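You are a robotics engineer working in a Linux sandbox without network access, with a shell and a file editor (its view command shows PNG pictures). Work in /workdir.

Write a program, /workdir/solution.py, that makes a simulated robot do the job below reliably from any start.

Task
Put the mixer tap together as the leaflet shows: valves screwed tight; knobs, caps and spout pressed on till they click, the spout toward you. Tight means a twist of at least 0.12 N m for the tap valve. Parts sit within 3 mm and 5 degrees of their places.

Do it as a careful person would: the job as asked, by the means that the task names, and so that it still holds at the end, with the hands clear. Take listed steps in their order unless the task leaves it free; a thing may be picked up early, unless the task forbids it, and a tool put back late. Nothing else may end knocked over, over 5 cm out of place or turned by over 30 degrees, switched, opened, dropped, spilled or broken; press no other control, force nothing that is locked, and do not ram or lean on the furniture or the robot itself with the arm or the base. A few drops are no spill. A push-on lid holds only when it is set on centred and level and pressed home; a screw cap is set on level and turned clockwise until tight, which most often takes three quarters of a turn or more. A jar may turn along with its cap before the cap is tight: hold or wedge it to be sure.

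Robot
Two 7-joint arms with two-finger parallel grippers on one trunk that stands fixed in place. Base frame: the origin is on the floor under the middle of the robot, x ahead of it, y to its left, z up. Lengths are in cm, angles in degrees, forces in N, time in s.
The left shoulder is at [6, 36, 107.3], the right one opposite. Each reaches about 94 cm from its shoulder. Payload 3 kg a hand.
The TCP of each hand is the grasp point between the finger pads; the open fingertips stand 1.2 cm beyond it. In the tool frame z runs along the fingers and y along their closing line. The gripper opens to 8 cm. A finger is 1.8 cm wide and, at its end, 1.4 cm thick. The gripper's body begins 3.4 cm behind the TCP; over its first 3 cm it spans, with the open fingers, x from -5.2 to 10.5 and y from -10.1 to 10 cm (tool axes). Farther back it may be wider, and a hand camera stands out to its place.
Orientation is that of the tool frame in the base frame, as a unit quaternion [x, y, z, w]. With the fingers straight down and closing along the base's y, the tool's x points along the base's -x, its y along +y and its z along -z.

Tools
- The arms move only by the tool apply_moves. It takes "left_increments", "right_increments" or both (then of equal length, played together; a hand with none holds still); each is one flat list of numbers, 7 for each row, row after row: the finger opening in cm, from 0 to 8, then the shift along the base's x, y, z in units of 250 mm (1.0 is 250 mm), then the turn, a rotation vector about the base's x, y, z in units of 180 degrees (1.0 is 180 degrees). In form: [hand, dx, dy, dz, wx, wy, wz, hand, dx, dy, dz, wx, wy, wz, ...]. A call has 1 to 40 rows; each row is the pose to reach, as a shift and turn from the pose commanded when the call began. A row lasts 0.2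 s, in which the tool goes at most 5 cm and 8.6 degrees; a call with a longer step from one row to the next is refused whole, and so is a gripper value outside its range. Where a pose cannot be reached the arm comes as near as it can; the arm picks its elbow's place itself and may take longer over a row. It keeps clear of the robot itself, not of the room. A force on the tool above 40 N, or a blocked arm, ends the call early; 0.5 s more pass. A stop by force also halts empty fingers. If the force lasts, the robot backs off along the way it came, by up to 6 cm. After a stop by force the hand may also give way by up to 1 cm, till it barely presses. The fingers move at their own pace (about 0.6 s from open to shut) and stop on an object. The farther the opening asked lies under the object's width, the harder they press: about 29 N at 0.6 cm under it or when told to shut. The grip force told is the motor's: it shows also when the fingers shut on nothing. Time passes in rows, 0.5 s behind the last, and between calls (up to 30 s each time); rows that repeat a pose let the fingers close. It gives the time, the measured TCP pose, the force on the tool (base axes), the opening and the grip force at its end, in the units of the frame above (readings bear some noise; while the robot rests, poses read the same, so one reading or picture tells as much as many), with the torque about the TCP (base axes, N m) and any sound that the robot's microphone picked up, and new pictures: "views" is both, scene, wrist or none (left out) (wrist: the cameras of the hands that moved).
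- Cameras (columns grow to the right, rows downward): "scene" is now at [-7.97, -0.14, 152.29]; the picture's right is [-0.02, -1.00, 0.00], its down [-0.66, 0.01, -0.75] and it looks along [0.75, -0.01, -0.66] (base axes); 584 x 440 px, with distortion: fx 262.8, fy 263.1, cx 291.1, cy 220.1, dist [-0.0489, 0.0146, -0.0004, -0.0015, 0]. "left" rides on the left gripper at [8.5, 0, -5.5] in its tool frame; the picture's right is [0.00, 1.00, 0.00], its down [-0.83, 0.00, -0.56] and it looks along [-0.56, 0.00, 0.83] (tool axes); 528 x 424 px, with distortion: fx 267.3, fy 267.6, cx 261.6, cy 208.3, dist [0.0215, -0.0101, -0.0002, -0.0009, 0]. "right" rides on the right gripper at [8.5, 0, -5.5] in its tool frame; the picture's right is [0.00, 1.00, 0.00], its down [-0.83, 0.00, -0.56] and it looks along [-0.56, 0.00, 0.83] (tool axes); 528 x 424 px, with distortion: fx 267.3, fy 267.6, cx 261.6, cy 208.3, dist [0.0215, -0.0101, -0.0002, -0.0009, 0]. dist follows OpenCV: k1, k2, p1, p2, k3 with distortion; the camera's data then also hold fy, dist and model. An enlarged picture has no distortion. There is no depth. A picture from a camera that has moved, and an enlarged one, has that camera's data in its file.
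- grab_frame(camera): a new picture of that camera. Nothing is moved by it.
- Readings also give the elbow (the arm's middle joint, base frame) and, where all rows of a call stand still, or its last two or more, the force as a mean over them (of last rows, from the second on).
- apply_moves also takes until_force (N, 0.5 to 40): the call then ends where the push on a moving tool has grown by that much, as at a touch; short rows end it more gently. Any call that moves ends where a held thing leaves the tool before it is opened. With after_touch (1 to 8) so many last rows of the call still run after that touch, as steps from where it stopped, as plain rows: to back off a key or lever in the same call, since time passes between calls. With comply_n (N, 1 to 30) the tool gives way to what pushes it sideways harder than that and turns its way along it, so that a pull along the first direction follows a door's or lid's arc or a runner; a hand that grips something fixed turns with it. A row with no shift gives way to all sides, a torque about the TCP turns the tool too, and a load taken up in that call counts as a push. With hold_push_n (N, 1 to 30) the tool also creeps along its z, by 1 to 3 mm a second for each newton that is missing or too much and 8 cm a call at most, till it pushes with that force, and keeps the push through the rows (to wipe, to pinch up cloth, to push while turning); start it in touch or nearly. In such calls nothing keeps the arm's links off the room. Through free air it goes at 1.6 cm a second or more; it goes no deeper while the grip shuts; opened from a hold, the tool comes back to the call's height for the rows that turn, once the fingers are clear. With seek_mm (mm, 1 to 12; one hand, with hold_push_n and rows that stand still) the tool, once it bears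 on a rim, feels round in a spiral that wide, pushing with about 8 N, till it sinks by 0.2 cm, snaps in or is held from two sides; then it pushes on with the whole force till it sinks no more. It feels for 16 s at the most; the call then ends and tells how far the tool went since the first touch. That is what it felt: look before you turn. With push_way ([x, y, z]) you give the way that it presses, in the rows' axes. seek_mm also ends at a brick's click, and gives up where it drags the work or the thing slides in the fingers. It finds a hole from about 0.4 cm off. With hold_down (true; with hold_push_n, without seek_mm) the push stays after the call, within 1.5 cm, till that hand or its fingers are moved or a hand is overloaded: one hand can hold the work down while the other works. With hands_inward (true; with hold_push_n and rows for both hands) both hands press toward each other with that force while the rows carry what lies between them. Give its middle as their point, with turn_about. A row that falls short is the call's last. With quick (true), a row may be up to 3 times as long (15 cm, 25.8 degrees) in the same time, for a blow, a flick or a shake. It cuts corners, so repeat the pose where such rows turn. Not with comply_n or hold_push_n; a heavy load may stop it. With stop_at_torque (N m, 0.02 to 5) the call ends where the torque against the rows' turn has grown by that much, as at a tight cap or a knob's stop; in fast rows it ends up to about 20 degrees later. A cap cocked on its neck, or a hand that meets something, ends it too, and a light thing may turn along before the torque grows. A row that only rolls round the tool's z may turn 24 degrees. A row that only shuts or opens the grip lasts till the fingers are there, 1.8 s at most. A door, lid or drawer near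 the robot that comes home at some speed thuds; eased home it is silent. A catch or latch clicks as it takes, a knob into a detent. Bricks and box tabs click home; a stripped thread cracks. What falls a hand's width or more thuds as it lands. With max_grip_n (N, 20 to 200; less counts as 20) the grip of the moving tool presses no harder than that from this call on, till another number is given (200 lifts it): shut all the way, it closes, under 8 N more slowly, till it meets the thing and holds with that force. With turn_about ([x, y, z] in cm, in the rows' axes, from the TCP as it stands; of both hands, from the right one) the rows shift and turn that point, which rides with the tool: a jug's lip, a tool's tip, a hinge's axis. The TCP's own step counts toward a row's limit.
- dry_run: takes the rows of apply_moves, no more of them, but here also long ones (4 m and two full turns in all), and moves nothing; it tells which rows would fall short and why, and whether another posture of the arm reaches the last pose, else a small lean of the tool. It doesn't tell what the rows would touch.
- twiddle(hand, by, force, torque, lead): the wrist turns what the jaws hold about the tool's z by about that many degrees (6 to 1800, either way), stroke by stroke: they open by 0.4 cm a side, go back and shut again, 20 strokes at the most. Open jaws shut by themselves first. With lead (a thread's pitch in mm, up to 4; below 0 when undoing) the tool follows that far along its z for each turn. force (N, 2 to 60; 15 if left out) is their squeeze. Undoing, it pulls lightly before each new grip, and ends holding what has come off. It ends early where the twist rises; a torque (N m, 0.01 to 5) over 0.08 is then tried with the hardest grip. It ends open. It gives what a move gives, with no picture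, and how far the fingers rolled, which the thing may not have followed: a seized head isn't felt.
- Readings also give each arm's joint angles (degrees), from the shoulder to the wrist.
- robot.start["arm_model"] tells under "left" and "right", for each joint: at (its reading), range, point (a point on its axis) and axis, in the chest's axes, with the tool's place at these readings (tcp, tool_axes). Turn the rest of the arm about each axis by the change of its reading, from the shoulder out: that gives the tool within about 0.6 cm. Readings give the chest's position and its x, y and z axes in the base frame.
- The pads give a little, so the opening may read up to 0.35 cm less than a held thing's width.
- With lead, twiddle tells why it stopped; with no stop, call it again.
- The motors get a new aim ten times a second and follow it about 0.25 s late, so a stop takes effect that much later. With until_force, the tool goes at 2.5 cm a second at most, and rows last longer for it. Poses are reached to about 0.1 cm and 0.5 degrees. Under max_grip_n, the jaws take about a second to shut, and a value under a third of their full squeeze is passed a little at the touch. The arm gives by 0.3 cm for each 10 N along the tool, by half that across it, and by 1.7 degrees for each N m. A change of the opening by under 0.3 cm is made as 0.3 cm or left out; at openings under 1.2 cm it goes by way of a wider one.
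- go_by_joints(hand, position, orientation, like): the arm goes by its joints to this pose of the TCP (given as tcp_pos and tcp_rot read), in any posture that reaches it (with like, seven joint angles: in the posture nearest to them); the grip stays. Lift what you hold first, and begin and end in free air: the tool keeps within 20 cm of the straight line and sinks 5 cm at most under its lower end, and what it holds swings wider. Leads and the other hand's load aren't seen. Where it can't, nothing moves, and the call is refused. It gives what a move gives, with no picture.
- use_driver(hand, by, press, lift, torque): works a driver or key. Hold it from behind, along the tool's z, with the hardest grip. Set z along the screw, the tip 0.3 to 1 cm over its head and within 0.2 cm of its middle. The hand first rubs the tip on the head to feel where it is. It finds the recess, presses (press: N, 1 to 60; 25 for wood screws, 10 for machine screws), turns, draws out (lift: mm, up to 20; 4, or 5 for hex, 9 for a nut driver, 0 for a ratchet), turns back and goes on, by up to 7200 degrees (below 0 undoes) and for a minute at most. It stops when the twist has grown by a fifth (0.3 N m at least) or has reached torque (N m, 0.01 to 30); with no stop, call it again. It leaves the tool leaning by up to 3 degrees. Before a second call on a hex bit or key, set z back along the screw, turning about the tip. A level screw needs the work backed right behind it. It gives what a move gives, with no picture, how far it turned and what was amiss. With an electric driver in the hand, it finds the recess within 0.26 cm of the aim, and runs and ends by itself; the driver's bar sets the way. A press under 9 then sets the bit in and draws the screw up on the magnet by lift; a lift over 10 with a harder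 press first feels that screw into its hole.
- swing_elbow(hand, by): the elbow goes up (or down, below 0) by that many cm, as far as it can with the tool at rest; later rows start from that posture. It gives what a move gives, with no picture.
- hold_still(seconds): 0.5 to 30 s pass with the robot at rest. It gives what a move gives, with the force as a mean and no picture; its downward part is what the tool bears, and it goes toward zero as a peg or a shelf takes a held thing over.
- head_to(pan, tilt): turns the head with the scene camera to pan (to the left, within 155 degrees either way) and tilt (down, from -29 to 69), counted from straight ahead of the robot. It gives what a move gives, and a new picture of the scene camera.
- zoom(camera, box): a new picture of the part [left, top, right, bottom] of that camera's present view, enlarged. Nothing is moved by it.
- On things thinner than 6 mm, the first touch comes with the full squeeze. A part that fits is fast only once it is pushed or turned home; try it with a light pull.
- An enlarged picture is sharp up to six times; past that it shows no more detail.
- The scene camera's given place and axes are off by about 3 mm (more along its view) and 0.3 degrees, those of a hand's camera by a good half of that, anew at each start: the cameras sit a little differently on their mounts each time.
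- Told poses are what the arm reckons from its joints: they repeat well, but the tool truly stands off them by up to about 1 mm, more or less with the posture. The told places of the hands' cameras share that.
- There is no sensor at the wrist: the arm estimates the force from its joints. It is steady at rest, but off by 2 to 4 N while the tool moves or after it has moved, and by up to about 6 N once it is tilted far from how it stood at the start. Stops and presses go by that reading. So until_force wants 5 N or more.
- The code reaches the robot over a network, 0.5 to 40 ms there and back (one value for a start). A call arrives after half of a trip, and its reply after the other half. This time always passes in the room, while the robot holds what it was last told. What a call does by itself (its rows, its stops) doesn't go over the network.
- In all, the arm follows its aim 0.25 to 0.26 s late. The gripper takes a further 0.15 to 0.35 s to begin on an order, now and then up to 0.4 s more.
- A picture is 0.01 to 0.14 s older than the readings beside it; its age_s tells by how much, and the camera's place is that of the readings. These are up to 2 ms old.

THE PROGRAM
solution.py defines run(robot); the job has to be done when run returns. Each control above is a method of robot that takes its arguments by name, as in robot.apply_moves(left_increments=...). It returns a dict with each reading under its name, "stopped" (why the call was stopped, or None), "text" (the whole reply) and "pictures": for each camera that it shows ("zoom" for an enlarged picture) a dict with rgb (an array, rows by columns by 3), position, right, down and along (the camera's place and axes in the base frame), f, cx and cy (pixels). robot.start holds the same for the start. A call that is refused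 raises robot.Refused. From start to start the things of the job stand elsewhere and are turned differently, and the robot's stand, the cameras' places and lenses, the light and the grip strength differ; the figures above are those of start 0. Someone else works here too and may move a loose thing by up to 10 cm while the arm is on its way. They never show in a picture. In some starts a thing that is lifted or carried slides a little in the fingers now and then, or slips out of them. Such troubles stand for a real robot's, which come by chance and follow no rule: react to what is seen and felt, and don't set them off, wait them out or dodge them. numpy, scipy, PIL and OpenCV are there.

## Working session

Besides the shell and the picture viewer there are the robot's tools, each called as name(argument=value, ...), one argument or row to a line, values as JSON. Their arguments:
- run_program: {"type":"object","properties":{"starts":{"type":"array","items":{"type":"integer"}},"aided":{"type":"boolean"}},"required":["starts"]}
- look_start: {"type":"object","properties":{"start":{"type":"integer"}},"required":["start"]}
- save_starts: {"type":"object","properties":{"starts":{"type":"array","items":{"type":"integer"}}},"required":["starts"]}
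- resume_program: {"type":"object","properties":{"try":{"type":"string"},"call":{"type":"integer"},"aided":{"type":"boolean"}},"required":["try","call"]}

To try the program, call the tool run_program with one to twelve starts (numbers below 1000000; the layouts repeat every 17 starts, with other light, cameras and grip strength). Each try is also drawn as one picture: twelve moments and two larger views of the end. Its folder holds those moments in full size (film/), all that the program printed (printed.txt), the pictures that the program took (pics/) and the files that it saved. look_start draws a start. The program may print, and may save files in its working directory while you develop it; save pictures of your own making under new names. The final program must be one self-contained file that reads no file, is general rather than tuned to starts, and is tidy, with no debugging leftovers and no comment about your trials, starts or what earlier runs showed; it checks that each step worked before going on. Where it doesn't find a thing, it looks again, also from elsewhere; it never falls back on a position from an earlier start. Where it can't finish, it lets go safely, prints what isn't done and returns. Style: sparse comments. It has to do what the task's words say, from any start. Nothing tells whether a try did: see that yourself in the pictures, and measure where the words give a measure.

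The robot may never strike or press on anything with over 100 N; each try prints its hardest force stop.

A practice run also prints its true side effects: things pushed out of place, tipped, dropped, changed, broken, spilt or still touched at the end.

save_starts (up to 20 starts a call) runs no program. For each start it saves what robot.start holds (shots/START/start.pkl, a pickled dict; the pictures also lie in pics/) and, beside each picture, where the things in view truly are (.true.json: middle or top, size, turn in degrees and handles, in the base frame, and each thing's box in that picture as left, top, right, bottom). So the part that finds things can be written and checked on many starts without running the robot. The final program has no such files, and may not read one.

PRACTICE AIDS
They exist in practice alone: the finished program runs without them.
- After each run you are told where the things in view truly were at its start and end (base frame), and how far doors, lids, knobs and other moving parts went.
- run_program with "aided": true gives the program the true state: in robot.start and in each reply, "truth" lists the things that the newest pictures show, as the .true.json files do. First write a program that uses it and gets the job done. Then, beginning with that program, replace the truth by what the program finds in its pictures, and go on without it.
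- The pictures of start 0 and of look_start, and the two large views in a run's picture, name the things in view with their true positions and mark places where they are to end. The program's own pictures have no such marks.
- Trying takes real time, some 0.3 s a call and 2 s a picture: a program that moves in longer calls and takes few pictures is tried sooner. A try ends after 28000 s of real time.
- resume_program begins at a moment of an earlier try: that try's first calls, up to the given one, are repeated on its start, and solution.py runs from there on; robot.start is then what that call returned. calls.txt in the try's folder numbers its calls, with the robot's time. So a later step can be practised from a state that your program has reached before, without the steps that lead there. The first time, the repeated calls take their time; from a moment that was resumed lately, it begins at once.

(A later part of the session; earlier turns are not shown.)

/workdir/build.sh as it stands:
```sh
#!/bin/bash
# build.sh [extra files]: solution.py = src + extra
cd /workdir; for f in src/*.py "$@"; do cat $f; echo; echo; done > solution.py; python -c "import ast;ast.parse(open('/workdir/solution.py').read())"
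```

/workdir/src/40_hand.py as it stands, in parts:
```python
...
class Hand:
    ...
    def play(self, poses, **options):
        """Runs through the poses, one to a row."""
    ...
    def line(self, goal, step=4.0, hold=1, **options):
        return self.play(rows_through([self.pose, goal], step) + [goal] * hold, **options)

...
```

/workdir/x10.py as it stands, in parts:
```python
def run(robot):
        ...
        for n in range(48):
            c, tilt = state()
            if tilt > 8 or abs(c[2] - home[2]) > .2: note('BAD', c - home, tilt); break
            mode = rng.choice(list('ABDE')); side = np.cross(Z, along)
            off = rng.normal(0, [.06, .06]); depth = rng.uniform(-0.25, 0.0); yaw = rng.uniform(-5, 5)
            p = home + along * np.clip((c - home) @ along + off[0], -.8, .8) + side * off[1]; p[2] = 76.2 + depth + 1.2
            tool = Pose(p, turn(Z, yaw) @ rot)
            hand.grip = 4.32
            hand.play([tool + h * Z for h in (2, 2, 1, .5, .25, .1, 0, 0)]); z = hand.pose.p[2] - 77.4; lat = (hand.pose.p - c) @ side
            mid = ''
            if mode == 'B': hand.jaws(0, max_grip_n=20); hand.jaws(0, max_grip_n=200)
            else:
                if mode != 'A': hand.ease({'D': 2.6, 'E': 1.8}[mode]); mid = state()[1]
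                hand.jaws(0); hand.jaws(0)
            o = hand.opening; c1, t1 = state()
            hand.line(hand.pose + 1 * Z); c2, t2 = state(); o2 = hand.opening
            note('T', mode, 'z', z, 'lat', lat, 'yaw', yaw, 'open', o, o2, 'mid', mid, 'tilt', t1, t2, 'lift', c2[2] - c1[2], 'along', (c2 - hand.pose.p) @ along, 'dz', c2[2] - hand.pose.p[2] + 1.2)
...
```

```bash
cd /workdir && python - <<'E'
s=open('x10.py').read()
s=s.replace("            hand.play([tool + h * Z for h in (2, 2, 1, .5, .25, .1, 0, 0)])","            hand.line(tool + 2 * Z, hold=0)\n            hand.play([tool + h * Z for h in (2, 2, 1, .5, .25, .1, 0, 0)])")
open('x10.py','w').write(s)
E
./build.sh x10.py; cat src/40_hand.py; cat src/80_job.py
```

```text
# ---------------------------------------------------------------- hands

DOWN, HIGH = np.diag([-1.0, 1.0, -1.0]), 110.0
CAMERA = Pose([8.5, 0, -5.5], unit(np.array([[0, 1, 0], [-0.827, 0, -0.562], [-0.562, 0, 0.827]])).T)


class Trouble(Exception):
    """A step didn't work out."""


def pad_edges(opening):
    """The edges of the finger pads that the hand's camera sees."""
    pieces = []
    for side in (-1, 1):
        for a, b in (((0.87, 0.93, -0.5), (0.87, 0.93, 0.6)), ((0.87, 1.405, -0.5), (0.87, 1.405, 0.6)),
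                     ((-0.87, 0.1, -0.59), (-0.87, 0.7, -0.59)), ((0.87, 0.1, -0.583), (0.87, 0.8, -0.583)),
                     ((0.75, 0.1, 1.02), (0.75, 1.1, 1.02))):
            pieces.append(segment(*((np.array([a, b]) + opening / 2 * Y) * [1, side, 1]), 0.07))
    return joined(pieces)


def zoom_box(pic, camera, point, half):
    """The part of a camera's plain picture that spans half cm around the point."""
    rows, cols = pic["rgb"].shape[:2]
    v = camera.local(point)
    depth = max(v[2], 1.0)
    size = np.clip(pic["f"] * half / depth / rows, 1 / 12, 0.5) * np.array([cols, rows])
    middle = np.clip(pic["f"] * v[:2] / depth + [pic["cx"], pic["cy"]], size, [cols, rows] - size)
    return [float(c) for c in np.concatenate([middle - size, middle + size])]


def rows_through(poses, step):
    """Poses no more than a row apart along straight lines through the given ones."""
    rows = []
    for a, b in zip(poses, poses[1:]):
        w = rotvec(b.r @ a.r.T)
        count = int(np.ceil(max(1, norm(b.p - a.p) / step, norm(w) / 7.6)))
        rows += [Pose(a.p + s * (b.p - a.p), from_rotvec(s * w) @ a.r) for s in np.arange(1, count + 1) / count]
    return rows


class Hand:
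    def __init__(self, robot, readings, name):
        self.robot, self.readings, self.name = robot, readings, name
        self.arm = Arm(robot.start, name)
        self.lens = robot.start["pictures"][name]
        self.mount = CAMERA
        self.grip = min(8.0, self.opening)
        self.load = None
        self.least_opening = self.height_error = 0.0
        self.clicked = self.cramped = self.dropped = False

    def reading(self, key):
        return np.array(self.readings[f"{self.name}_{key}"], float)

    @property
    def pose(self):
        rot = Rotation.from_quat(self.reading("tcp_rot")).as_matrix()
        return Pose(self.reading("tcp_pos") - self.height_error * Z, rot)

    @property
    def joints(self):
        return self.reading("joint angles")

    @property
    def opening(self):
        return float(self.reading("opening"))

    def call(self, control, **arguments):
        reply = getattr(self.robot, control)(**arguments)
        self.readings.update(reply)
        if reply["stopped"] and "as was asked" not in reply["stopped"] or "heard" in reply["text"]: note("event", self.name, control, reply["stopped"], brief(reply), self.pose.p, self.opening)
        self.clicked |= bool(re.search(r"heard:.*(snap|click)", reply["text"]))
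        self.dropped |= "left the tool" in reply["text"]
        return reply

    def take_on(self, thing, held):
        """Notes what the jaws have closed on, and its pose in the tool's axes."""
        self.load, self.dropped, thing.held = thing, False, held
        self.least_opening = 0.25 if thing.rough else max(0.25, self.opening - 0.55)

    def play(self, poses, **options):
        """Runs through the poses, one to a row."""
        while True:
            start, rows = self.pose, []
            for pose in poses[:40]:
                w = rotvec(pose.r @ start.r.T)
                if norm(w) > 150:
                    break
                rows.append([self.grip, *((pose.p - start.p) / 25), *(w / 180)])
            poses = poses[len(rows):]
            reply = self.call("apply_moves", **{f"{self.name}_increments": [float(v) for r in rows for v in r]},
                              **options)
            if reply["stopped"] or not poses:
                return reply

    def line(self, goal, step=4.0, hold=1, **options):
        return self.play(rows_through([self.pose, goal], step) + [goal] * hold, **options)

    def jaws(self, opening, **options):
        self.grip = float(np.clip(opening, 0, 8))
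        return self.call("apply_moves", **{f"{self.name}_increments": [self.grip, 0, 0, 0, 0, 0, 0] * 3}, **options)

    def ease(self, opening):
        """Narrows the jaws little by little."""
        self.grip = float(opening)
        steps = [*np.arange(opening, self.opening - 0.3, 0.4)[::-1], opening]
        self.call("apply_moves", **{f"{self.name}_increments": [float(v) for s in steps for v in (s, 0, 0, 0, 0, 0, 0)]})

    def shut(self, width):
        if self.opening > width + 1.6:
            self.ease(width + 0.3)
        self.jaws(0)
        self.jaws(0)

    def descend(self, goal, force, step=2.0):
        """Goes straight down on the goal, unless it meets something."""
        drop = self.pose.p[2] - goal.p[2]
        heights = np.linspace(drop, 0, int(np.ceil(max(drop, 0.01) / step)) + 1)[1:]
        return self.play([goal + h * Z for h in (*heights, 0)], until_force=force)

    def land(self, goal):
        """Goes down on the goal, slowly at the end, and eases off if the fingertips rest on something."""
        rows = [goal + h * Z for h in (2, 1, 0.5, 0.25, 0.1, 0, 0)]
        if not self.play(rows, until_force=12)["stopped"] and self.pose.p[2] > goal.p[2] + 0.1:
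            self.line(self.pose + (self.pose.p[2] - goal.p[2]) * Z)

    def route(self, goal, posture):
        """An odd number of poses that sweep round the shoulder from the hand to the goal."""
        start, shoulder = self.pose, self.arm.shoulder
        roll = self.arm.roll_between(self.joints, posture)
        lean = rotvec(swing(start.axis, goal.axis))
        roll += wrap(twist(start.r, goal.r) - roll)
        ends = np.array([[bearing(p - shoulder), norm((p - shoulder)[:2]), p[2]] for p in (start.p, goal.p)])
        length = np.hypot(np.radians(np.ptp(ends[:, 0])) * ends[:, 1].max(), np.ptp(ends[:, 1]))
        rows = int(np.ceil(max(1, length / self.stride, np.hypot(roll, norm(lean)) / 7.4)))
        sweep = []
        for s in np.linspace(0, 1, 2 * rows + 1):
            way, radius, height = ends[0] + s * (ends[1] - ends[0])
            rot = from_rotvec(s * lean) @ start.r @ turn(Z, s * roll)
            sweep.append(Pose([*(shoulder + radius * heading(way))[:2], height], rot))
        return sweep

    @property
    def stride(self):
        return 3.0 if self.load else 3.9

    def skin(self):
        skin = Gripper(max(self.opening, self.grip)).skin()
        return skin if self.load is None else np.vstack([skin, self.load.held.apply(self.load.kind.skin[::3])])

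    def rate(self, poses, opening, relief, hover=6.0, arm_only=False):
        """The cost of each tool pose in room, strain and turning; infinite out of reach."""
        pos, rot = np.array([p.p for p in poses]), np.array([p.r for p in poses])
        cost = np.full(len(poses), np.inf)
        near = np.flatnonzero(self.arm.overreach(pos, rot) < 0.5)
        if len(near):
            q, reached = self.arm.solve(pos[near], rot[near])
            near, q = near[reached], q[reached]
        if len(near):
            high, reached = self.arm.solve(pos[near] + hover * Z, rot[near], q)
            near, q, high = near[reached], q[reached], high[reached]
        if len(near):
            spare = np.minimum(np.minimum(q, high) - self.arm.low, self.arm.high - np.maximum(q, high))
            strain = (np.maximum(0, 1 - spare / 14) ** 2) @ [4, 4, 4, 3, 4, 4, 6] + (q[:, 2] / 30) ** 2
            turning = np.abs(q[:, 6] - self.joints[6]) / 300
            room = self.arm.room(q, relief)
            if not arm_only:
                room = np.minimum(room, relief.room(pos[near], rot[near], Gripper(opening).skin()))
            cost[near] = strain + turning + cramp(room)
        return cost

    def plot(self, goal, relief):
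        """The lowest sweep to the goal that clears the relief, and the postures along it."""
        posture, reached = self.arm.solve(goal.p[None], goal.r[None])
        if not reached[0]:
            raise Trouble(f"out of the {self.name} arm's reach")
        sweep = self.route(goal, posture[0])
        levels = (min if self.load else max)(goal.p[2], self.pose.p[2]) + np.array([0, 2, 4, 6, 8, 11, 14, 19, 25])
        guess, options = np.linspace(self.joints, posture[0], len(sweep)).repeat(len(levels), 0), []
        for drawn_in in (False, True):
            poses = [self.arm.within_reach(Pose([*s.p[:2], level], s.r), level if drawn_in else s.p[2])
                     for s in sweep for level in levels]
            pos, rot = np.array([p.p for p in poses]), np.array([p.r for p in poses])
            q = self.arm.solve(pos, rot, guess)[0]
            room = np.minimum(relief.room(pos, rot, self.skin()), self.arm.room(q, relief)).reshape(len(sweep), -1)
            lowest = np.argmax(room >= np.minimum(room.max(1, keepdims=True), 1.5 if len(sweep) > 3 else 0.5), axis=1)
            chosen = [i * len(levels) + lowest[max(i - 2, 0):i + 3].max() for i in range(0, len(sweep), 2)]
            options.append((room[1:-1].max(1).min(), [poses[i] for i in chosen], q[chosen]))
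            if options[-1][0] >= 1:
                break
        room, poses, q = max(options, key=lambda option: option[0])
        if room <= 0:
            raise Trouble(f"no free way for the {self.name} hand")
        return poses, q

    def follow(self, sweep, goal):
        rows = rows_through([self.pose, self.pose, *sweep, goal, goal], self.stride + 0.3)
        reply = self.play(rows)
        if reply["stopped"] or not self.at(goal, 1):
            note("travel", brief(reply), self.pose.p - goal.p, self.joints)
            if not (self.load and reply["stopped"]):
                last = np.argmin([norm(row.p - self.pose.p) + norm(row.r - self.pose.r) * 20 for row in rows])
                self.play(rows_through([self.pose, *rows[last::-1]], 4.2))
            self.cramped = not reply["stopped"]
            raise Trouble(f"the {self.name} hand didn't get there")

    def fly(self, goal, relief):
        """Goes by the joints, high over everything, to above the goal. This also puts the elbow back up."""
        ends = [self.arm.within_reach(Pose([*p.p[:2], max(p.p[2], HIGH)], p.r), HIGH - 3) for p in (self.pose, goal)]
        if not self.at(ends[0], 3):
            self.play(rows_through([self.pose, *self.plot(ends[0], relief)[0], ends[0]], 4.2))
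        posture, reached = self.arm.solve(ends[1].p[None], ends[1].r[None])
        q = np.linspace(self.joints, posture[0], 30)
        pos, rot = self.arm.forward(q)[:2]
        room = min(relief.room(pos, rot, self.skin()).min(), self.arm.room(q, relief).min())
        note("fly", self.name, reached[0], room, self.joints.round(), posture[0].round())
        if reached[0] and room >= 2:
            if abs(self.opening - self.grip) > 0.5 and not self.load:
                self.jaws(self.grip)
            with contextlib.suppress(self.robot.Refused):
                self.call("go_by_joints", hand=self.name, position=ends[1].p.tolist(),
                          orientation=Rotation.from_matrix(ends[1].r).as_quat().tolist(), like=posture[0].tolist())
                self.cramped = False
                note("flown", self.joints.round())

    def travel(self, goal, relief):
        """Goes to the goal. A sweep with the upper arm upright would twist the shoulder, so it goes by the joints."""
        sweep, q = self.plot(goal, relief)
        singular = np.abs(q[:, 1]).min() < 10 < np.ptp(q[:, 0] + q[:, 2])
        if self.cramped or self.droop > (50 if self.load else 20) or singular and not self.load:
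            self.fly(goal, relief)
            sweep, q = self.plot(goal, relief)
        self.follow(sweep, goal)

    @property
    def droop(self):
        """How far the elbow has swung from where the plans expect it."""
        return abs(self.joints[2] - self.arm.solve(self.pose.p[None], self.pose.r[None])[0][0, 2])

    def mind_forearm(self, goal, relief):
        if self.arm.room(self.joints[None], relief, goal.p - self.pose.p)[0] < 0.75 and self.droop > 8:
            self.cramped = True
            raise Trouble(f"the {self.name} forearm hangs too low")

    def at(self, goal, within):
        return norm(self.pose.p - goal.p) < within and norm(rotvec(self.pose.r @ goal.r.T)) < 3

    def seek(self):
        """Feels a jammed part into its hole."""
        reply = self.line(self.pose, hold=2, hold_push_n=9, seek_mm=2, push_way=[0, 0, -1])
        note("seek", brief(reply), self.pose.p, self.reading("wrist_force"))

    def press(self):
        """Pushes straight down, harder and harder; tells whether a part clicked."""
        for force in (18, 26, 30):
            if not self.clicked:
                reply = self.line(self.pose, hold=11, hold_push_n=force, push_way=[0, 0, -1], comply_n=4)
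                note("press", force, brief(reply), self.pose.p, self.reading("wrist_force"))
        return self.clicked

    def look(self, point, half):
        tool = self.pose
        camera = tool @ self.mount
        reply = self.robot.zoom(camera=self.name, box=zoom_box(self.lens, camera, point, half))
        view = View(reply["pictures"]["zoom"])
        view.pos, view.axes = camera.p, camera.r.T
        view.screens = [(tool, Gripper(self.opening))]
        return view

    def calibrate(self):
        """Finds how the camera sits on its mount from the pads, which it sees at two openings."""
        shots = []
        for opening, sides in ((7.0, (-1, 1)), (2.0, (0,))):
            self.jaws(opening)
            self.jaws(opening)
            for side in sides:
                view = self.look(self.pose.apply([0.1, side * (opening / 2 + 0.6), 0.15]), 1.5 if side else 2.2)
                view.pos, view.axes = CAMERA.p, CAMERA.r.T
                pts, tangents = pad_edges(self.opening)
                shown = view.inside(view.project(pts))
                shots.append((view, pts[shown], tangents[shown]))
        shifts = grid(0.6, 0.6, 0.6, step=0.04)
        votes = sum(view.support(pts[::3], tangents[::3], 5, shifts).sum(1) for view, pts, tangents in shots)
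        x = np.concatenate([shifts[np.argmax(votes)], np.zeros(3)])
        items = [(view, lambda y, p=pts, t=tangents: (Pose(y[:3], from_rotvec(y[3:])).apply(p), t))
                 for view, pts, tangents in shots]
        for reach in (12, 8, 5, 3, 3, 2):
            x = polish(items, x, [1, 1, 1, 0.2, 0.01, 0.2], reach)
        self.mount = Pose(x[:3], from_rotvec(x[3:])).inverse() @ CAMERA
        note("mount", self.name, x, pics=[(v, m(x)[0]) for v, m in items])
# ---------------------------------------------------------------- handling parts

def held_shape(kind):
    return Squashed(kind.shape, 0.48) if kind.soft else kind.shape


class Handler(Scout):
    """Picks parts up, sets them down and passes them from hand to hand."""

    def __init__(self, robot):
        super().__init__(robot)
        self.clue = None
        self.failed_meetings = []

    def holder(self):
        return next((hand for hand in self.hands if hand.load), None)

    def lose(self, thing, why):
        """Marks a thing as missing, to be looked for near where it was."""
        for hand in self.hands:
            if hand.load is thing:
                hand.load, thing.pose = None, hand.pose @ thing.held
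                hand.jaws(hand.opening + 1.2)
        self.clue = thing.middle
        thing.pose = thing.held = thing.step = None
        raise Trouble(f"the {thing.kind.name} {why}")

    def check_load(self, hand):
        if hand.load and (hand.dropped or hand.opening < hand.least_opening):
            self.lose(hand.load, "slipped out of the hand")

    def go(self, hand, goal):
        try:
            super().go(hand, goal)
        finally:
            self.check_load(hand)

    def sight(self, hand, thing):
        """Measures where a loose thing lies, from just above it."""
        kind, bench = thing.kind, self.bench
        view = hand.look(thing.middle, kind.size + 1.2)
        view.screens += bench.screens(thing.middle, thing)
        support, pose = settle([view], kind.shape, thing.pose, 1.1)
        if kind is SPOUT and upright(pose):
            support, pose = max((refine([view], kind.shape, about(pose, pose.p, turn(Z, a)), [0.3, 0.3, 0.05, 3, 3, 5])
                                 for a in range(-20, 21, 4)), key=lambda fit: fit[0])
        note("sight", kind.name, support, pose.p, pose.p - thing.pose.p, pose.axis, tru(hand, kind, pose), pics=drawn([view], kind.shape, pose))
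        if support < (0.27 if upright(pose) else 0.2):
            for other in [t for t in bench.things if t is not thing and bench.on_rack(t) and bench.on_rack(thing)]:
                other.pose = None
            self.lose(thing, "is no longer where it was")
        if bench.on_rack(thing):
            bench.shift_rack((pose.p - thing.pose.p) * [1, 1, 0])
        thing.pose, thing.sighted = resting(kind, pose), True

    def sight_neighbours(self, hand, thing):
        bench = self.bench
        near = [t for t in bench.standing(thing) if t.loose and not t.sighted and not bench.on_rack(t)
                and norm(t.middle - thing.middle) < 11]
        view = hand.look(thing.middle, 13) if near else None
        for other in near:
            view.screens = [(hand.pose, Gripper(hand.opening))] + bench.screens(other.middle, other)
            if shown_share(view, other.kind.shape, other.pose) > 0.8:
                support, pose = settle([view], other.kind.shape, other.pose, 0.7, (4, 3, 2))
                note("neighbour", other.kind.name, support, pose.p - other.pose.p, tru(hand, other.kind, pose), pics=drawn([view], other.kind.shape, pose))
                if support > 0.35:
                    other.pose, other.sighted = resting(other.kind, pose), True

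    def room_for(self, hand, thing, tool):
        pos, rot = tool.p[None], tool.r[None]
        if hand.arm.overreach(pos, rot)[0] > 0.3:
            return -1.0
        return self.bench.relief(thing).room(pos, rot, FINE_SKIN + hand.grip / 2 * FINE_SPREAD)[0]

    def pick(self, thing, way):
        """Picks the thing up, unless a close look calls for a new plan."""
        hand, kind, grip, planned, known = way.hand, thing.kind, way.grip, thing.pose, thing.sighted
        self.park(self.other(hand))
        hand.grip = min(grip.wide, 8.0)
        expected = self.room_for(hand, thing, way.tool)
        self.go(hand, way.tool + HOVER * Z)
        self.sight(hand, thing)
        if expected < 1.5:
            self.sight_neighbours(hand, thing)
        tool = thing.pose @ planned.inverse() @ way.tool
        room = self.room_for(hand, thing, tool)
        if room < (min(0.1, expected - 0.05) if known else min(0.5, expected)):
            note("replan", room, expected)
            return
        if kind.shape is O_RING:
            tool += (0.1 if self.bench.over_ridge(thing, tool) else -0.12) * Z
        hand.mind_forearm(tool, self.bench.relief(thing))
        hand.line(tool + 4 * Z, hold=0)
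        hand.land(tool + -0.1 * min(thing.misses, 2) * Z)
        note("down", hand.pose.p - tool.p, room, hand.reading("wrist_force"), self.bench.over_ridge(thing, tool))
        if not hand.at(tool, 0.35):
            thing.blocked.append(tool)
            raise Trouble(f"the hand didn't get down to the {kind.name}")
        hand.shut(grip.width)
        note("grip", hand.opening, grip.width, hand.reading("grip_force"))
        least, most = (0.9, 3.1) if kind.soft else (1.6, 5) if grip.rough else (grip.width - 0.55, grip.width + 0.5)
        if not max(least, 0.25) < hand.opening < most:
            thing.misses += 1
            hand.jaws(grip.wide)
            raise Trouble(f"the jaws didn't close on the {kind.name}")
        held = hand.pose.inverse() @ thing.pose
        thing.rough = grip.rough
        hand.take_on(thing, held if grip.rough else centred(kind, held))
        if kind is SPOUT and upright(thing.pose):
            self.draw_spout(hand, thing.pose)
        else:
            hand.line(hand.pose + 3 * Z, step=1.5)
        self.check_load(hand)

    def draw_spout(self, hand, pose):
        """The spout jams in its socket and lifts the rack, unless it is tipped back and rocked."""
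        start, centre, thing = hand.pose, pose.apply(1.05 * Z), hand.load
        tipped = about(start, centre, turn(pose.r[:, 1], -2) @ swing(pose.axis, Z))
        hand.line(tipped)
        hand.play([about(tipped, centre, turn(pose.r[:, 0], 2 * np.sin(i * np.pi / 4))) + i / 12 * Z
                   for i in (*range(33), 32)])
        self.check_load(hand)
        if pose.p[2] < self.bench.table + 2:
            lifted = hand.pose @ thing.held
            view = hand.look(lifted.apply(2 * Z), 5)
            view.screens.append((lifted, SPOUT.shape))
            along, stays = (search([view], SPOUT_SOCKET, [p], grid(0.3, 0.3, 0.2, step=0.1), 0.05)[0]
                            for p in (lifted, Pose(pose.p)))
            note("rack", along, stays, pics=[(view,)])
            if along > max(stays, 0.12):
                hand.descend(tipped, 10, 0.3)
                hand.line(start)
                self.let_go(hand)
                raise Trouble("the rack came up with the spout")
        hand.line(hand.pose + 2 * Z, step=1)

    def study(self, hand):
        """Measures how the part sits in the hand, and gives its pose."""
        self.check_load(hand)
        thing = hand.load
        kind, shape, pose = thing.kind, held_shape(thing.kind), hand.pose @ thing.held
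        if kind is SPOUT and abs(thing.held.r[1, 1]) > 0.95:
            view = hand.look(pose.apply(3.5 * Z), 5)
        else:
            view = hand.look(pose.apply(kind.middle), kind.size + 0.8)
        axes, reaches = hand.pose.r, (12, 8, 6, 4, 3, 2)
        poses = [about(pose, pose.p, turn(pose.axis, a)) for a in (range(0, 60, 10) if kind is VALVE else (0,))]
        _, near = search([view], shape, poses, grid(0.6 if kind.soft else 0.15, 0, 0, step=0.03) @ axes.T, 0.03)
        support, near = refine([view], shape, near, [0.1, 0.05, 0.02, 1, 1, 3], axes, reaches)
        pad = hand.pose.apply(PAD)
        poses = [about(near, pad, turn(axes[:, 1], a)) for a in range(-24, 25, 4)]
        _, far = search([view], shape, poses, grid(0.8, 0, 0.8, step=0.05) @ axes.T, 0.04)
        better, far = refine([view], shape, far, [0.3, 0.05, 0.3, 1, 5, 3], axes, reaches)
        i = hand.pose.inverse()
        note("held", kind.name, hand.opening, thing.held.p, support, (i @ near).p, (i @ near).axis, better, (i @ far).p, (i @ far).axis, tru(hand, kind, near), "x", axes[:, 0], pics=drawn([view], shape, near) + drawn([view], shape, far))
        slid = better > max(0.3, (1.1 if norm(far.p - near.p) > 0.25 else 1.4) * support)
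        if slid and not kind.soft:
            note("slid", far.p - pose.p)
            pose = far
        elif support > 0.15 and (not kind.soft or norm(near.p - pose.p) > 0.3):
            pose = near
        thing.held = hand.pose.inverse() @ pose
        return pose

    def let_go(self, hand):
        thing = hand.load
        for opening in (2.2, 2.8, 3.7) if thing.kind.soft else (hand.opening + 0.4, hand.opening + 1.2):
            hand.jaws(opening)
        thing.pose, thing.held, thing.sighted, hand.load = hand.pose @ thing.held, None, False, None

    def set_down(self, way):
        hand, thing = way.hand, way.hand.load
        planned = way.tool @ thing.held
        self.go(hand, way.tool + 3 * Z)
        pose = hand.pose @ thing.held if thing.rough else self.study(hand)
        tool = about(hand.pose, pose.p, swing(pose.axis, planned.axis)) + (planned.p - pose.p)
        hand.descend(tool + 0.08 * Z, 8, 0.7)
        self.check_load(hand)
        self.let_go(hand)
        thing.pose = planned + (self.bench.table - planned.apply(thing.kind.skin)[:, 2].min()) * Z * upright(planned)
        hand.line(hand.pose + 4 * Z)

    def hand_over(self, planner, way):
        taker, giver = way.hand, self.other(way.hand)
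        thing, kind = giver.load, giver.load.kind
        meeting = next((m for m in planner.meetings(giver, way)
                        if all(norm(m.p - f.p) > 9 or norm(m.r - f.r) > 0.6 for f in self.failed_meetings)), None)
        if meeting is None:
            self.failed_meetings.clear()
            raise Trouble("the hands can't meet")
        note("meet", meeting.p, meeting.axis, meeting.r[:, 0])
        self.failed_meetings.append(meeting)
        self.go(giver, meeting)
        self.study(giver)
        pose = giver.pose @ centred(kind, thing.held)
        taker.grip = min(way.grip.wide, 8.0)
        tool = pose @ way.grip.pose
        self.go(taker, tool + -12 * tool.axis)
        try:
            pose = self.take(taker, giver, way.grip, pose)
        except Trouble:
            taker.jaws(way.grip.wide)
            taker.line(tool + -12 * tool.axis)
            raise
        self.failed_meetings.pop()
        taker.take_on(thing, centred(kind, taker.pose.inverse() @ pose))
        giver.load, thing.pose = None, Pose(thing.pose.p)
        giver.jaws(giver.opening + 1.6)
        giver.line(giver.pose + -9 * giver.pose.axis)
        self.park(giver)

    def take(self, taker, giver, grip, pose):
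        """Closes one hand on the part that the other offers; gives the part's pose."""
        kind, tool = giver.load.kind, pose @ grip.pose
        taker.line(tool + -4 * tool.axis)
        self.check_load(giver)
        view = taker.look(pose.apply(kind.middle), kind.size + 1.1)
        view.screens.append((giver.pose, Gripper(giver.opening)))
        offered = giver.pose @ giver.load.held
        _, seen = search([view], kind.shape, [offered], grid(0.4, 0.4, 0.4, step=0.05), 0.04)
        support, seen = refine([view], kind.shape, seen, [0.15, 0.15, 0.15, 1, 1, 1])
        note("offer", support, seen.p - offered.p, seen.axis - offered.axis, pics=drawn([view], kind.shape, seen))
        if support > 0.2:
            pose = seen @ offered.inverse() @ pose
        tool = pose @ grip.pose
        taker.line(tool + -2.5 * tool.axis, hold=0)
        taker.line(tool, step=1.5, until_force=10)
        if not taker.at(tool, 0.3):
            raise Trouble("the hands didn't meet")
        taker.shut(grip.width)
        note("took", taker.opening, taker.reading("wrist_force"), giver.reading("wrist_force"))
        if abs(taker.opening - grip.width + 0.1) > 0.35:
            raise Trouble(f"the other hand didn't get hold of the {kind.name}")
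        return pose
```

```bash
cd /workdir && cat src/85_fitter.py src/90_job.py
```

```text
# ---------------------------------------------------------------- work at the tap

class Fitter(Handler):
    """Puts parts on their posts, makes them fast and checks them."""

    def mark(self, hand, step, screens):
        """The middle of the step's post at its shoulder, as this hand's camera finds it."""
        post = self.bench.post(step.post)
        tall = [t for t in self.bench.stack(step.post) if t.kind in (VALVE, SHROUD, KNOB)]
        shape, pose = (tall[-1].kind.shape, tall[-1].pose) if tall else (POSTS[step.post], post)
        view = hand.look(pose.apply(shape.top * Z), 2.8)
        view.screens += screens + [(t.pose, t.kind.shape) for t in self.bench.stack(step.post) if t.pose is not pose]
        _, found = search([view], shape, [pose], grid(0.3, 0.3, 0, step=0.03), 0.03)
        support, found = refine([view], shape, found, [1, 1, 0.03, 0, 0, 0])
        note("mark", support, found.p - pose.p, pics=drawn([view], shape, found))
        return np.array([*(found if support > 0.25 else pose).p[:2], post.p[2]])

    def lower(self, hand, step, tool, facing):
        """Brings the held part down on its post, and gives the post's middle."""
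        thing = hand.load
        planned = tool @ thing.held
        self.go(hand, tool + (self.bench.post(step.post).p[2] + step.clear + 2.2 - planned.p[2]) * Z)
        for aside in (0, 0, 0.12, -0.12):
            pose = self.study(hand)
            if angle(pose.axis, Z) > 12:
                raise Trouble(f"the {thing.kind.name} has turned in the hand")
            foot = self.mark(hand, step, [(pose, held_shape(thing.kind))])
            rot = facing @ thing.held.r.T if thing.kind is SPOUT else swing(pose.axis, Z) @ hand.pose.r
            level = Pose(foot - rot @ thing.held.p + aside * unit(np.cross(rot[:, 1], Z)), rot)
            depth = self.bench.release_height(step, Grip(thing.kind, thing.held.inverse()))
            hand.mind_forearm(level + depth * Z, self.bench.relief())
            hand.line(level + (step.clear + 0.6) * Z, step=2)
            for jammed in (False, False, True):
                if jammed and not thing.kind.soft:
                    hand.seek()
                else:
                    reply = hand.descend(level + depth * Z, 8, 0.4)
                self.check_load(hand)
                note("in", brief(reply), hand.pose.p - level.p, depth, hand.reading("wrist_force"), tru(hand, thing.kind, hand.pose @ thing.held))
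                if hand.pose.p[2] - level.p[2] < max(depth + 0.2, step.high + 0.4 * thing.kind.soft):
                    return foot
            hand.line(level + (step.clear + 2.2) * Z, step=2)
        raise Trouble(f"the {thing.kind.name} doesn't go on")

    def fit(self, step, way):
        hand, thing, kind = way.hand, way.hand.load, step.kind
        hand.clicked = False
        foot = self.lower(hand, step, way.tool, self.bench.goal(step, 0).r)
        if kind in (KNOB, SPOUT) and not hand.press() and not self.holds_fast(hand):
            hand.line(hand.pose + 3 * Z, step=1)
            raise Trouble(f"the {kind.name} didn't click")
        self.let_go(hand)
        self.secure(hand, thing, step, foot)

    def secure(self, hand, thing, step, foot):
        """Makes a part on its post fast, and checks that it sits right."""
        kind, thing.step = thing.kind, step
        for _ in range(3):
            fast = True
            if kind is VALVE:
                fast = self.screw(hand, foot)
            elif kind in CAPS:
                fast = hand.clicked or self.push_home(hand, foot + (step.home + kind.shape.top) * Z)
            hand.line(hand.pose + 7 * Z, step=2.5)
            if not (self.inspect(hand, thing, step, foot) or self.inspect_from_above(hand, thing, step, foot)):
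                self.lose(thing, "isn't on its post")
            note("seated", True, self.seated(thing, step, foot), fast)
            if fast and self.seated(thing, step, foot):
                return
            if kind.shape is O_RING:
                hand = self.nudge(thing, step, foot)
            elif kind not in CAPS:
                break
        if kind is VALVE and fast:
            self.unscrew(hand, thing, foot)
        if not (kind in (KNOB, SPOUT, *CAPS) and fast):
            thing.step = None
            raise Trouble(f"the {kind.name} doesn't sit right")

    def look_on_post(self, thing, step):
        """A part that slipped over its post may have landed on it."""
        foot = self.bench.post(step.post).p
        hand = self.lookout(foot + step.home * Z, 24)
        if not (hand and self.inspect(hand, thing, step, foot)):
            thing.pose = None
        elif thing.kind not in (VALVE, KNOB, SPOUT, *CAPS):
            self.secure(hand, thing, step, foot)

    def holds_fast(self, hand):
        """Tries the held part with a light pull."""
        start = hand.pose
        hand.line(start + 0.9 * Z, step=0.2, until_force=8)
        fast = hand.reading("wrist_force")[2] < -5 and hand.pose.p[2] < start.p[2] + 0.8
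        note("pull", fast, hand.pose.p - start.p, hand.reading("wrist_force"))
        return fast

    def inspect(self, hand, thing, step, foot):
        """Measures a part on its post; tells whether it shows there."""
        kind = thing.kind
        pose = Pose(foot + step.home * Z, self.bench.goal(step, 0).r)
        view = hand.look(pose.apply(kind.middle), max(kind.size + 0.6, 3.6))
        view.screens += [(t.pose, t.kind.shape) for t in self.bench.stack(step.post) if t is not thing and t.kind is KNOB]
        if step.home < 1 and kind is not SHROUD:
            view.screens.append((Pose(foot), POSTS[step.post]))
        if kind is INSERT:
            _, high = search([view], kind.shape, [pose + 4 * Z], grid(0.1, 0.1, 1.0, step=0.05), 0.03)
            stuck = view.painted("green", high.apply(circle(0.6) + kind.shape.top * Z)) > 0.9 and high.p[2] > foot[2] - 0.6
            thing.pose = high if stuck else pose
            note("green", view.painted("green", foot + LIP * Z + circle(0.5)), stuck, tru(hand, kind, thing.pose), pics=[(view,)])
            return stuck or view.painted("green", foot + LIP * Z + circle(0.5)) > 0.2
        if kind.shape is O_RING:
            poses = [pose] + [Pose(pose.p + off * heading(a) + 0.1 * Z, turn(heading(a + 90), 28 * off))
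                              for off in (0.25, 0.5, 0.75) for a in range(0, 360, 20)]
            shifts, slack = grid(0.18, 0.18, 0.09, step=0.045), [0.3, 0.3, 0.1, 4, 4, 0]
        else:
            poses = [pose @ Pose(0 * Z, turn(Z, a)) for a in (range(0, 60, 10) if kind is VALVE else (0,))]
            shifts, slack = grid(0.09, 0.09, 0.6, step=0.045) + 0.3 * Z, [0.05, 0.05, 0.5, 4, 4, 10]
        _, pose = search([view], kind.shape, poses, shifts, 0.03)
        support, thing.pose = refine([view], kind.shape, pose, slack)
        tint = view.painted(kind.colour, thing.pose.apply(kind.patch(thing.pose)))
        note("after", kind.name, support, tint, thing.pose.p - foot, thing.pose.axis, tru(hand, kind, thing.pose), pics=drawn([view], kind.shape, thing.pose))
        return support > 0.22 and (kind.colour in ("grey", "white", "brass") or tint > 0.3)

    def inspect_from_above(self, hand, thing, step, foot):
        return self.lookout(foot + step.home * Z, 24, [hand]) and self.inspect(hand, thing, step, foot)

    def seated(self, thing, step, foot):
        miss = thing.pose.p - foot - step.home * Z
        return miss[2] < 0.2 and norm(miss[:2]) < 0.22 and angle(thing.pose.axis, Z) < 4

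    def nudge(self, thing, step, foot):
        """Centres a ring that rides on the post's lip; gives the hand that did it."""
        offset = thing.pose.p - foot + 0.3 * thing.pose.axis
        way = Planner(self.bench, self.hands, step, thing).astride(foot + 0.08 * Z, offset)
        note("nudge", offset, way.cost)
        if way.cost > HOPELESS:
            raise Trouble(f"the {thing.kind.name} can't be centred")
        hand = way.hand
        self.park(self.other(hand))
        hand.grip = ASTRIDE
        self.go(hand, way.tool + 5 * Z)
        hand.line(way.tool, step=1, until_force=8)
        hand.ease(3.0)
        hand.jaws(4.3)
        return hand

    def push_home(self, hand, top):
        """Presses on the top of a part with the shut fingertips; tells whether it clicked."""
        rot = hand.pose.r
        tips = TIPS @ rot.T
        edge = tips.mean(0) if np.ptp(tips[:, 2]) < 0.1 else 0.3 * tips.mean(0) + 0.7 * tips[tips[:, 2].argmin()]
        touch = Pose(top - [*edge[:2], tips[:, 2].min()], rot)
        hand.line(Pose([*hand.pose.p[:2], touch.p[2] + 1.2], rot), step=1.5)
        hand.jaws(0)
        hand.line(touch + 1.2 * Z)
        hand.descend(touch + -0.2 * Z, 8, 0.4)
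        hand.press()
        hand.grip = 4.0
        return hand.clicked

    def twiddle(self, hand, foot, by, **options):
        """Takes the valve by its hexagon, with the wrist in the middle of its range, and turns it."""
        hand.jaws(3.5)
        hand.line(Pose([*foot[:2], max(hand.pose.p[2], foot[2] + 3.4)], swing(hand.pose.axis, -Z) @ hand.pose.r))
        wanted = (hand.arm.low[6] + hand.arm.high[6]) / 2 + 30 * np.sign(by)
        roll = (wanted - hand.joints[6]) * (hand.arm.forward(hand.joints[None])[3][0, 6] @ hand.pose.axis)
        hand.play([hand.pose @ Pose(0 * Z, turn(Z, a)) for a in np.linspace(0, roll, 2 + int(abs(roll) / 15))])
        hand.descend(Pose(foot + 2.65 * Z, hand.pose.r), 8, 1)
        q0 = hand.joints
        reply = hand.call("twiddle", hand=hand.name, by=by, lead=1.5 * float(np.sign(by)), **options)
        hand.grip = min(hand.opening, 8.0)
        note("twiddle", brief(reply), hand.pose.p - foot, hand.opening, q0.round(), hand.joints.round())
        return reply["text"]

    def screw(self, hand, foot):
        """Tells whether the valve came tight."""
        return any("rose to the torque" in self.twiddle(hand, foot, 1400, force=15, torque=0.2) for _ in range(2))

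    def unscrew(self, hand, thing, foot):
        self.twiddle(hand, foot, -1300, force=25)
        hand.jaws(3.5)
        hand.line(hand.pose + 7 * Z, step=2.5)
        self.inspect(hand, thing, thing.step, foot)
# ---------------------------------------------------------------- the job

class Job(Fitter):
    def held_grip(self, thing):
        if not thing.rough:
            thing.held = centred(thing.kind, thing.held)
        return Grip(thing.kind, thing.held.inverse(), rough=thing.rough)

    def advance(self, step):
        """Makes the next move toward a step; tells when the step is done."""
        bench, hand = self.bench, self.holder()
        if hand is None:
            if bench.missing():
                self.look_again(step)
                return self.done(step)
            things = [t for t in bench.things if t.kind is step.kind and t.loose]
            way, thing = min(((Planner(bench, self.hands, step, t).begin(), t) for t in things), key=lambda w: w[0].cost)
            note("plan", step.kind.name, way.cost, way.hand and (way.hand.name, way.grip.tilt, way.grip.rough), hand_time(self))
            if way.cost < 60 or not self.make_room(thing):
                if way.hand is None:
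                    raise Trouble(f"the {step.kind.name} can't be got at")
                self.pick(thing, way)
            return False
        self.check_load(hand)
        self.park(self.other(hand))
        planner = Planner(bench, self.hands, step, hand.load)
        way = planner.onward(hand, self.held_grip(hand.load))
        note("onward", way.action, way.cost)
        if way.cost > 2 * HOPELESS:
            raise Trouble(f"there is no way on with the {step.kind.name}")
        if way.action == "hand over":
            self.hand_over(planner, way)
        elif way.action == "fit":
            self.fit(step, way)
        elif step.kind is SPOUT:
            self.lower(hand, step._replace(low=-1.5), way.tool, (way.tool @ hand.load.held).r)
            self.let_go(hand)
            hand.line(hand.pose + 4 * Z)
        else:
            self.set_down(way)
        return self.done(step)

    def look_again(self, step=None):
        """Searches near where a thing was last, on the step's post, and then everywhere."""
        bench = self.bench
        self.look_near(self.clue)
        for thing in bench.missing()[:1]:
            if step and thing.kind is step.kind and norm((self.clue - bench.post(step.post).p)[:2]) < 7:
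                self.look_on_post(thing, step)
        if bench.missing():
            self.look_everywhere(self.clue)
        if bench.missing():
            raise Trouble(f"the {bench.missing()[0].kind.name} can't be found")

    def done(self, step):
        return any(t.step is step for t in self.bench.things)

    def planner(self, thing):
        return Planner(self.bench, self.hands, [s for s in STEPS if s.kind is thing.kind][-1], thing)

    def clear_the_way(self):
        """Moves the parts that the growing tap would shut in."""
        bench = self.bench
        for thing in sorted(bench.things, key=lambda t: -t.kind.shape.top):
            if thing.pose is None or np.abs(bench.tap.local(thing.middle))[:2].max() > 36 or bench.on_rack(thing):
                continue
            planner = self.planner(thing)
            now = cheapest(planner.takes([thing.pose])[0]).cost
            for step in STEPS[:STEPS.index(planner.step)]:
                planner.here.add(bench.goal(step, step.home).apply(step.kind.skin))
            later = cheapest(planner.takes([thing.pose])[0]).cost
            if later > 14 and (later > now + 3 or later > HOPELESS) and STEPS.index(planner.step) > 7:
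                note("later", thing.kind.name, now, later)
                self.persist(lambda: self.move_aside(thing))

    def make_room(self, thing):
        """Moves a neighbour of a thing that is hard to get at; tells whether there was one to move."""
        bench = self.bench
        near = [t for t in bench.standing(thing) if t.loose and not bench.on_rack(t) and norm(t.middle - thing.middle) < 9]
        for other in sorted(near, key=lambda t: norm(t.middle - thing.middle)):
            planner = self.planner(other)
            if planner.begin([planner.relayed]).cost < 45:
                self.persist(lambda: self.move_aside(other))
                return True
        return False

    def move_aside(self, thing):
        """Makes the next move toward having the thing on a free spot; tells when there is no more to do."""
        hand = self.holder()
        if hand is None and self.bench.missing():
            self.look_again()
            return True
        planner = self.planner(thing)
        if hand is None:
            way = planner.begin([planner.relayed])
            note("aside", thing.kind.name, way.cost)
            return way.hand is None or self.pick(thing, way)
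        way = planner.relayed(hand, self.held_grip(thing))
        if way.cost > 2 * HOPELESS:
            raise Trouble(f"there is no place for the {thing.kind.name}")
        self.set_down(way)
        return True

    def recover(self):
        """Lifts the hands clear after a mishap."""
        for hand in self.hands:
            try:
                self.check_load(hand)
            except Trouble as trouble:
                print(f"Trying again: {trouble}.")
            if hand.pose.p[2] < self.bench.table + 18 and not self.other(hand).load:
                hand.line(hand.pose + 5 * Z, step=2)

    def persist(self, move):
        """Repeats a move until it tells that it is done."""
        mishaps = 0
        for _ in range(30):
            try:
                if move():
                    return
            except (Trouble, self.robot.Refused) as trouble:
                mishaps += 1
                note("TROUBLE", trouble)
                if mishaps > 5:
                    raise
                print(f"Trying again: {trouble}.")
                self.recover()
        raise Trouble("a step takes too many moves")

    def assemble(self):
        for hand in self.hands:
            hand.calibrate()
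            hand.grip = 8.0
        self.park(*self.hands)
        self.find_bench()
        self.clue = self.bench.tap.p
        self.clear_the_way()
        for step in STEPS:
            self.persist(lambda: self.advance(step))

    def withdraw(self):
        """Sets down what a hand still holds, and takes the hands away."""
        hand = self.holder()
        if hand:
            self.recover()
        if hand and hand.load:
            spot = self.bench.free_spots(hand.load, 1)[0]
            lowest = hand.pose.apply(hand.skin())[:, 2].min()
            tool = Pose([*spot[:2], hand.pose.p[2] - lowest + self.bench.table], hand.pose.r)
            self.go(hand, tool + HOVER * Z)
            hand.descend(tool + 0.1 * Z, 8, 0.7)
            self.let_go(hand)
            hand.line(hand.pose + HOVER * Z)
        self.park(*self.hands)


def run(robot):
    job = Job(robot)
    for stage in (job.assemble, job.withdraw):
        try:
            stage()
        except (Trouble, robot.Refused) as trouble:
            print(f"Stopped: {trouble}.")
    left = [step.kind.name for step in STEPS if not (job.bench and job.done(step))]
    print("Not fitted: " + ", ".join(left) + "." if left else "The tap is assembled.")
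```

run_program(
  starts=[43],
)

```text
start 43: the program crashed; ended at 9 s after 4 calls; force stops 0; side effects: none; picture: runs/041_start43/film.png
truly, at the start (base frame, cm): valve seal middle [71.8, -36.2, 76.4], turned 177.0 degrees; valve seal middle [76.8, -36.4, 76.4], turned 177.0 degrees; spout ring middle [81.8, -36.7, 76.4], turned 177.0 degrees; spout collar middle [60.1, -20.3, 74.6], turned 59.0 degrees; flow insert middle [63.4, -13.4, 74.8], turned -61.0 degrees; washer jumper middle [59.2, 4.9, 75.4], turned 29.0 degrees; valve shroud middle [75.4, 15.9, 76.1], turned -143.0 degrees; washer jumper middle [61.0, -35.9, 75.4], turned 126.0 degrees; valve shroud middle [83.8, -21.3, 76.1], turned -160.0 degrees; tap valve middle [64.1, 24.0, 75.1], turned -35.0 degrees; tap knob middle [86.3, -4.1, 75.5], turned 67.0 degrees; red index cap middle [60.0, 16.2, 74.8], turned -169.0 degrees; tap valve middle [69.1, 1.1, 75.3], turned 32.0 degrees; tap knob middle [67.4, 16.9, 75.5], turned 72.0 degrees; blue index cap middle [64.6, -7.0, 74.8], turned 86.0 degrees; swan-neck spout middle [91.1, -37.1, 83.1], turned 87.0 degrees
truly, at the end (base frame, cm): valve seal middle [71.8, -36.2, 76.4], turned 177.0 degrees; valve seal middle [76.8, -36.4, 76.4], turned 177.0 degrees; spout ring middle [81.8, -36.7, 76.4], turned 177.0 degrees; spout collar middle [60.1, -20.3, 74.6], turned 59.0 degrees; flow insert middle [63.4, -13.4, 74.8], turned -61.0 degrees; washer jumper middle [59.2, 4.9, 75.4], turned 29.0 degrees; valve shroud middle [75.4, 15.9, 76.1], turned -143.0 degrees; washer jumper middle [61.0, -35.9, 75.4], turned 126.0 degrees; valve shroud middle [83.8, -21.3, 76.1], turned -160.0 degrees; tap valve middle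 [64.1, 24.0, 75.1], turned -35.0 degrees; tap knob middle [86.3, -4.1, 75.5], turned 67.0 degrees; red index cap middle [60.0, 16.2, 74.8], turned -169.0 degrees; tap valve middle [69.1, 1.1, 75.3], turned 32.0 degrees; tap knob middle [67.4, 16.9, 75.5], turned 72.0 degrees; blue index cap middle [64.6, -7.0, 74.8], turned 86.0 degrees; swan-neck spout middle [91.1, -37.1, 83.1], turned 87.0 degrees
Traceback (most recent call last):
  File "solution.py", line 2579, in run
    S = [np.array(t['centre']) for t in seals()]
                                        ~~~~~^^
  File "solution.py", line 2578, in seals
    def seals(): return [t for t in hand.readings['truth'] if t['name'] == 'valve seal']
                                    ~~~~~~~~~~~~~^^^^^^^^^
KeyError: 'truth'
```

run_program(
  starts=[43],
  aided=true,
)

```text
start 43: the program ran to its end; ended at 270 s after 198 calls; force stops 2, the hardest at 40 N; side effects: none; picture: runs/042_start43/film.png
truly, at the start (base frame, cm): valve seal middle [71.8, -36.2, 76.4], turned 177.0 degrees; valve seal middle [76.8, -36.4, 76.4], turned 177.0 degrees; spout ring middle [81.8, -36.7, 76.4], turned 177.0 degrees; spout collar middle [60.1, -20.3, 74.6], turned 59.0 degrees; flow insert middle [63.4, -13.4, 74.8], turned -61.0 degrees; washer jumper middle [59.2, 4.9, 75.4], turned 29.0 degrees; valve shroud middle [75.4, 15.9, 76.1], turned -143.0 degrees; washer jumper middle [61.0, -35.9, 75.4], turned 126.0 degrees; valve shroud middle [83.8, -21.3, 76.1], turned -160.0 degrees; tap valve middle [64.1, 24.0, 75.1], turned -35.0 degrees; tap knob middle [86.3, -4.1, 75.5], turned 67.0 degrees; red index cap middle [60.0, 16.2, 74.8], turned -169.0 degrees; tap valve middle [69.1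, 1.1, 75.3], turned 32.0 degrees; tap knob middle [67.4, 16.9, 75.5], turned 72.0 degrees; blue index cap middle [64.6, -7.0, 74.8], turned 86.0 degrees; swan-neck spout middle [91.1, -37.1, 83.1], turned 87.0 degrees
truly, at the end (base frame, cm): valve seal middle [77.1, -33.9, 75.6], turned -171.0 degrees; valve seal middle [77.5, -39.9, 75.6], turned 152.0 degrees; spout ring middle [81.9, -36.7, 76.4], turned -176.0 degrees; spout collar middle [60.1, -20.3, 74.6], turned 59.0 degrees; flow insert middle [63.4, -13.4, 74.8], turned -61.0 degrees; washer jumper middle [59.2, 4.9, 75.4], turned 29.0 degrees; valve shroud middle [75.4, 15.9, 76.1], turned -143.0 degrees; washer jumper middle [61.0, -35.9, 75.4], turned 126.0 degrees; valve shroud middle [83.8, -21.3, 76.1], turned -160.0 degrees; tap valve middle [64.1, 24.0, 75.1], turned -35.0 degrees; tap knob middle [86.3, -4.1, 75.5], turned 67.0 degrees; red index cap middle [60.0, 16.2, 74.8], turned -169.0 degrees; tap valve middle [69.1, 1.1, 75.3], turned 32.0 degrees; tap knob middle [67.4, 16.9, 75.5], turned 72.0 degrees; blue index cap middle [64.6, -7.0, 74.8], turned 86.0 degrees; swan-neck spout middle [91.3, -36.6, 83.1], turned 89.0 degrees
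```

```bash
cd /workdir && cat runs/042_start43/notes.txt | cut -c1-260
```

```text
1 fly left True 3.0 [ 17.  -9.   5. 121.   1.  68.  21.] [-35. -30.  -0. 142.   0.  67.   0.]
2 flown [-34. -30.  -0. 142.  -0.  68.   0.]
3 fly right True 3.0 [-17. -31. -16. 142.  -9.  68.   8.] [-0. 19.  0. 89.  0. 72.  2.]
4 flown [ 0. 19. -1. 89.  0. 72.  2.]
5 T B z -0.01 lat 0.012 yaw -2.373 open 1.26 1.26 mid  tilt 1 1 lift 1.0 along -0.02 dz 0.31
6 T E z -0.25 lat -0.052 yaw -4.136 open 1.3 1.3 mid 0 tilt 1 1 lift 1.0 along 0.139 dz 0.47
7 T E z -0.22 lat -0.086 yaw -0.483 open 1.3 1.3 mid 8 tilt 5 5 lift 1.0 along -0.302 dz 0.57
8 T B z -0.14 lat -0.036 yaw -1.594 open 1.28 1.28 mid  tilt 2 2 lift 0.9 along -0.061 dz 0.34
9 T B z -0.23 lat -0.04 yaw 4.354 open 1.3 1.3 mid  tilt 0 0 lift 0.9 along 0.01 dz 0.36
10 T E z -0.08 lat 0.118 yaw 0.801 open 1.28 1.28 mid 0 tilt 1 1 lift 1.0 along 0.062 dz 0.38
11 T B z -0.07 lat -0.032 yaw -0.83 open 1.26 1.26 mid  tilt 0 0 lift 0.9 along -0.02 dz 0.33
12 T A z -0.2 lat -0.211 yaw 2.288 open 1.28 1.28 mid  tilt 1 1 lift 1.0 along 0.1 dz 0.43
13 T A z -0.09 lat -0.16 yaw 1.458 open 1.15 1.15 mid  tilt 57 56 lift 0.9 along 0.388 dz 1.42
14 odd
15 event right apply_moves stopped in row 2 (right hand): the force on the tool passed its limit at 40 N (the readings are from after the stop); the commanded pose is now the measured one ['stops so far: 1, the hardest at 40 N', 'stopped in row 2 (right hand):
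16 BAD [-0.1  2.1  2.5] 71
17 T E z -0.36 lat -0.246 yaw -4.317 open 2.88 2.88 mid 1 tilt 1 1 lift 0.9 along -0.112 dz 0.54
18 odd
19 T E z -0.26 lat 0.006 yaw -4.826 open 2.88 2.88 mid 1 tilt 1 1 lift 1.1 along 0.09 dz 0.54
20 odd
21 T B z -0.2 lat 0.168 yaw 0.562 open 2.9 2.9 mid  tilt 4 4 lift 1.0 along 0.019 dz 0.59
22 odd
23 T E z -0.19 lat 0.05 yaw -1.643 open 2.88 2.88 mid 4 tilt 4 4 lift 1.0 along 0.039 dz 0.44
24 odd
25 T E z -0.23 lat 0.005 yaw 0.538 open 2.88 2.88 mid 0 tilt 0 0 lift 1.0 along -0.092 dz 0.43
26 odd
27 T B z -0.26 lat -0.113 yaw 1.216 open 2.88 2.88 mid  tilt 3 3 lift 0.9 along -0.04 dz 0.46
28 odd
29 T E z -0.13 lat 0.077 yaw 1.998 open 1.32 0.36 mid 89 tilt 85 82 lift 0.2 along -0.246 dz 0.23
30 event right apply_moves stopped in row 3 (right hand): the force on the tool passed its limit at 40 N (the readings are from after the stop); the commanded pose is now the measured one ['stops so far: 2, the hardest at 40 N', 'stopped in row 3 (right hand):
31 T B z 0.01 lat -0.861 yaw 0.471 open 0.21 0.17 mid  tilt 32 55 lift 0.7 along -0.017 dz -0.2
32 odd
33 BAD [ 0.3  2.5 -0.8] 0
```

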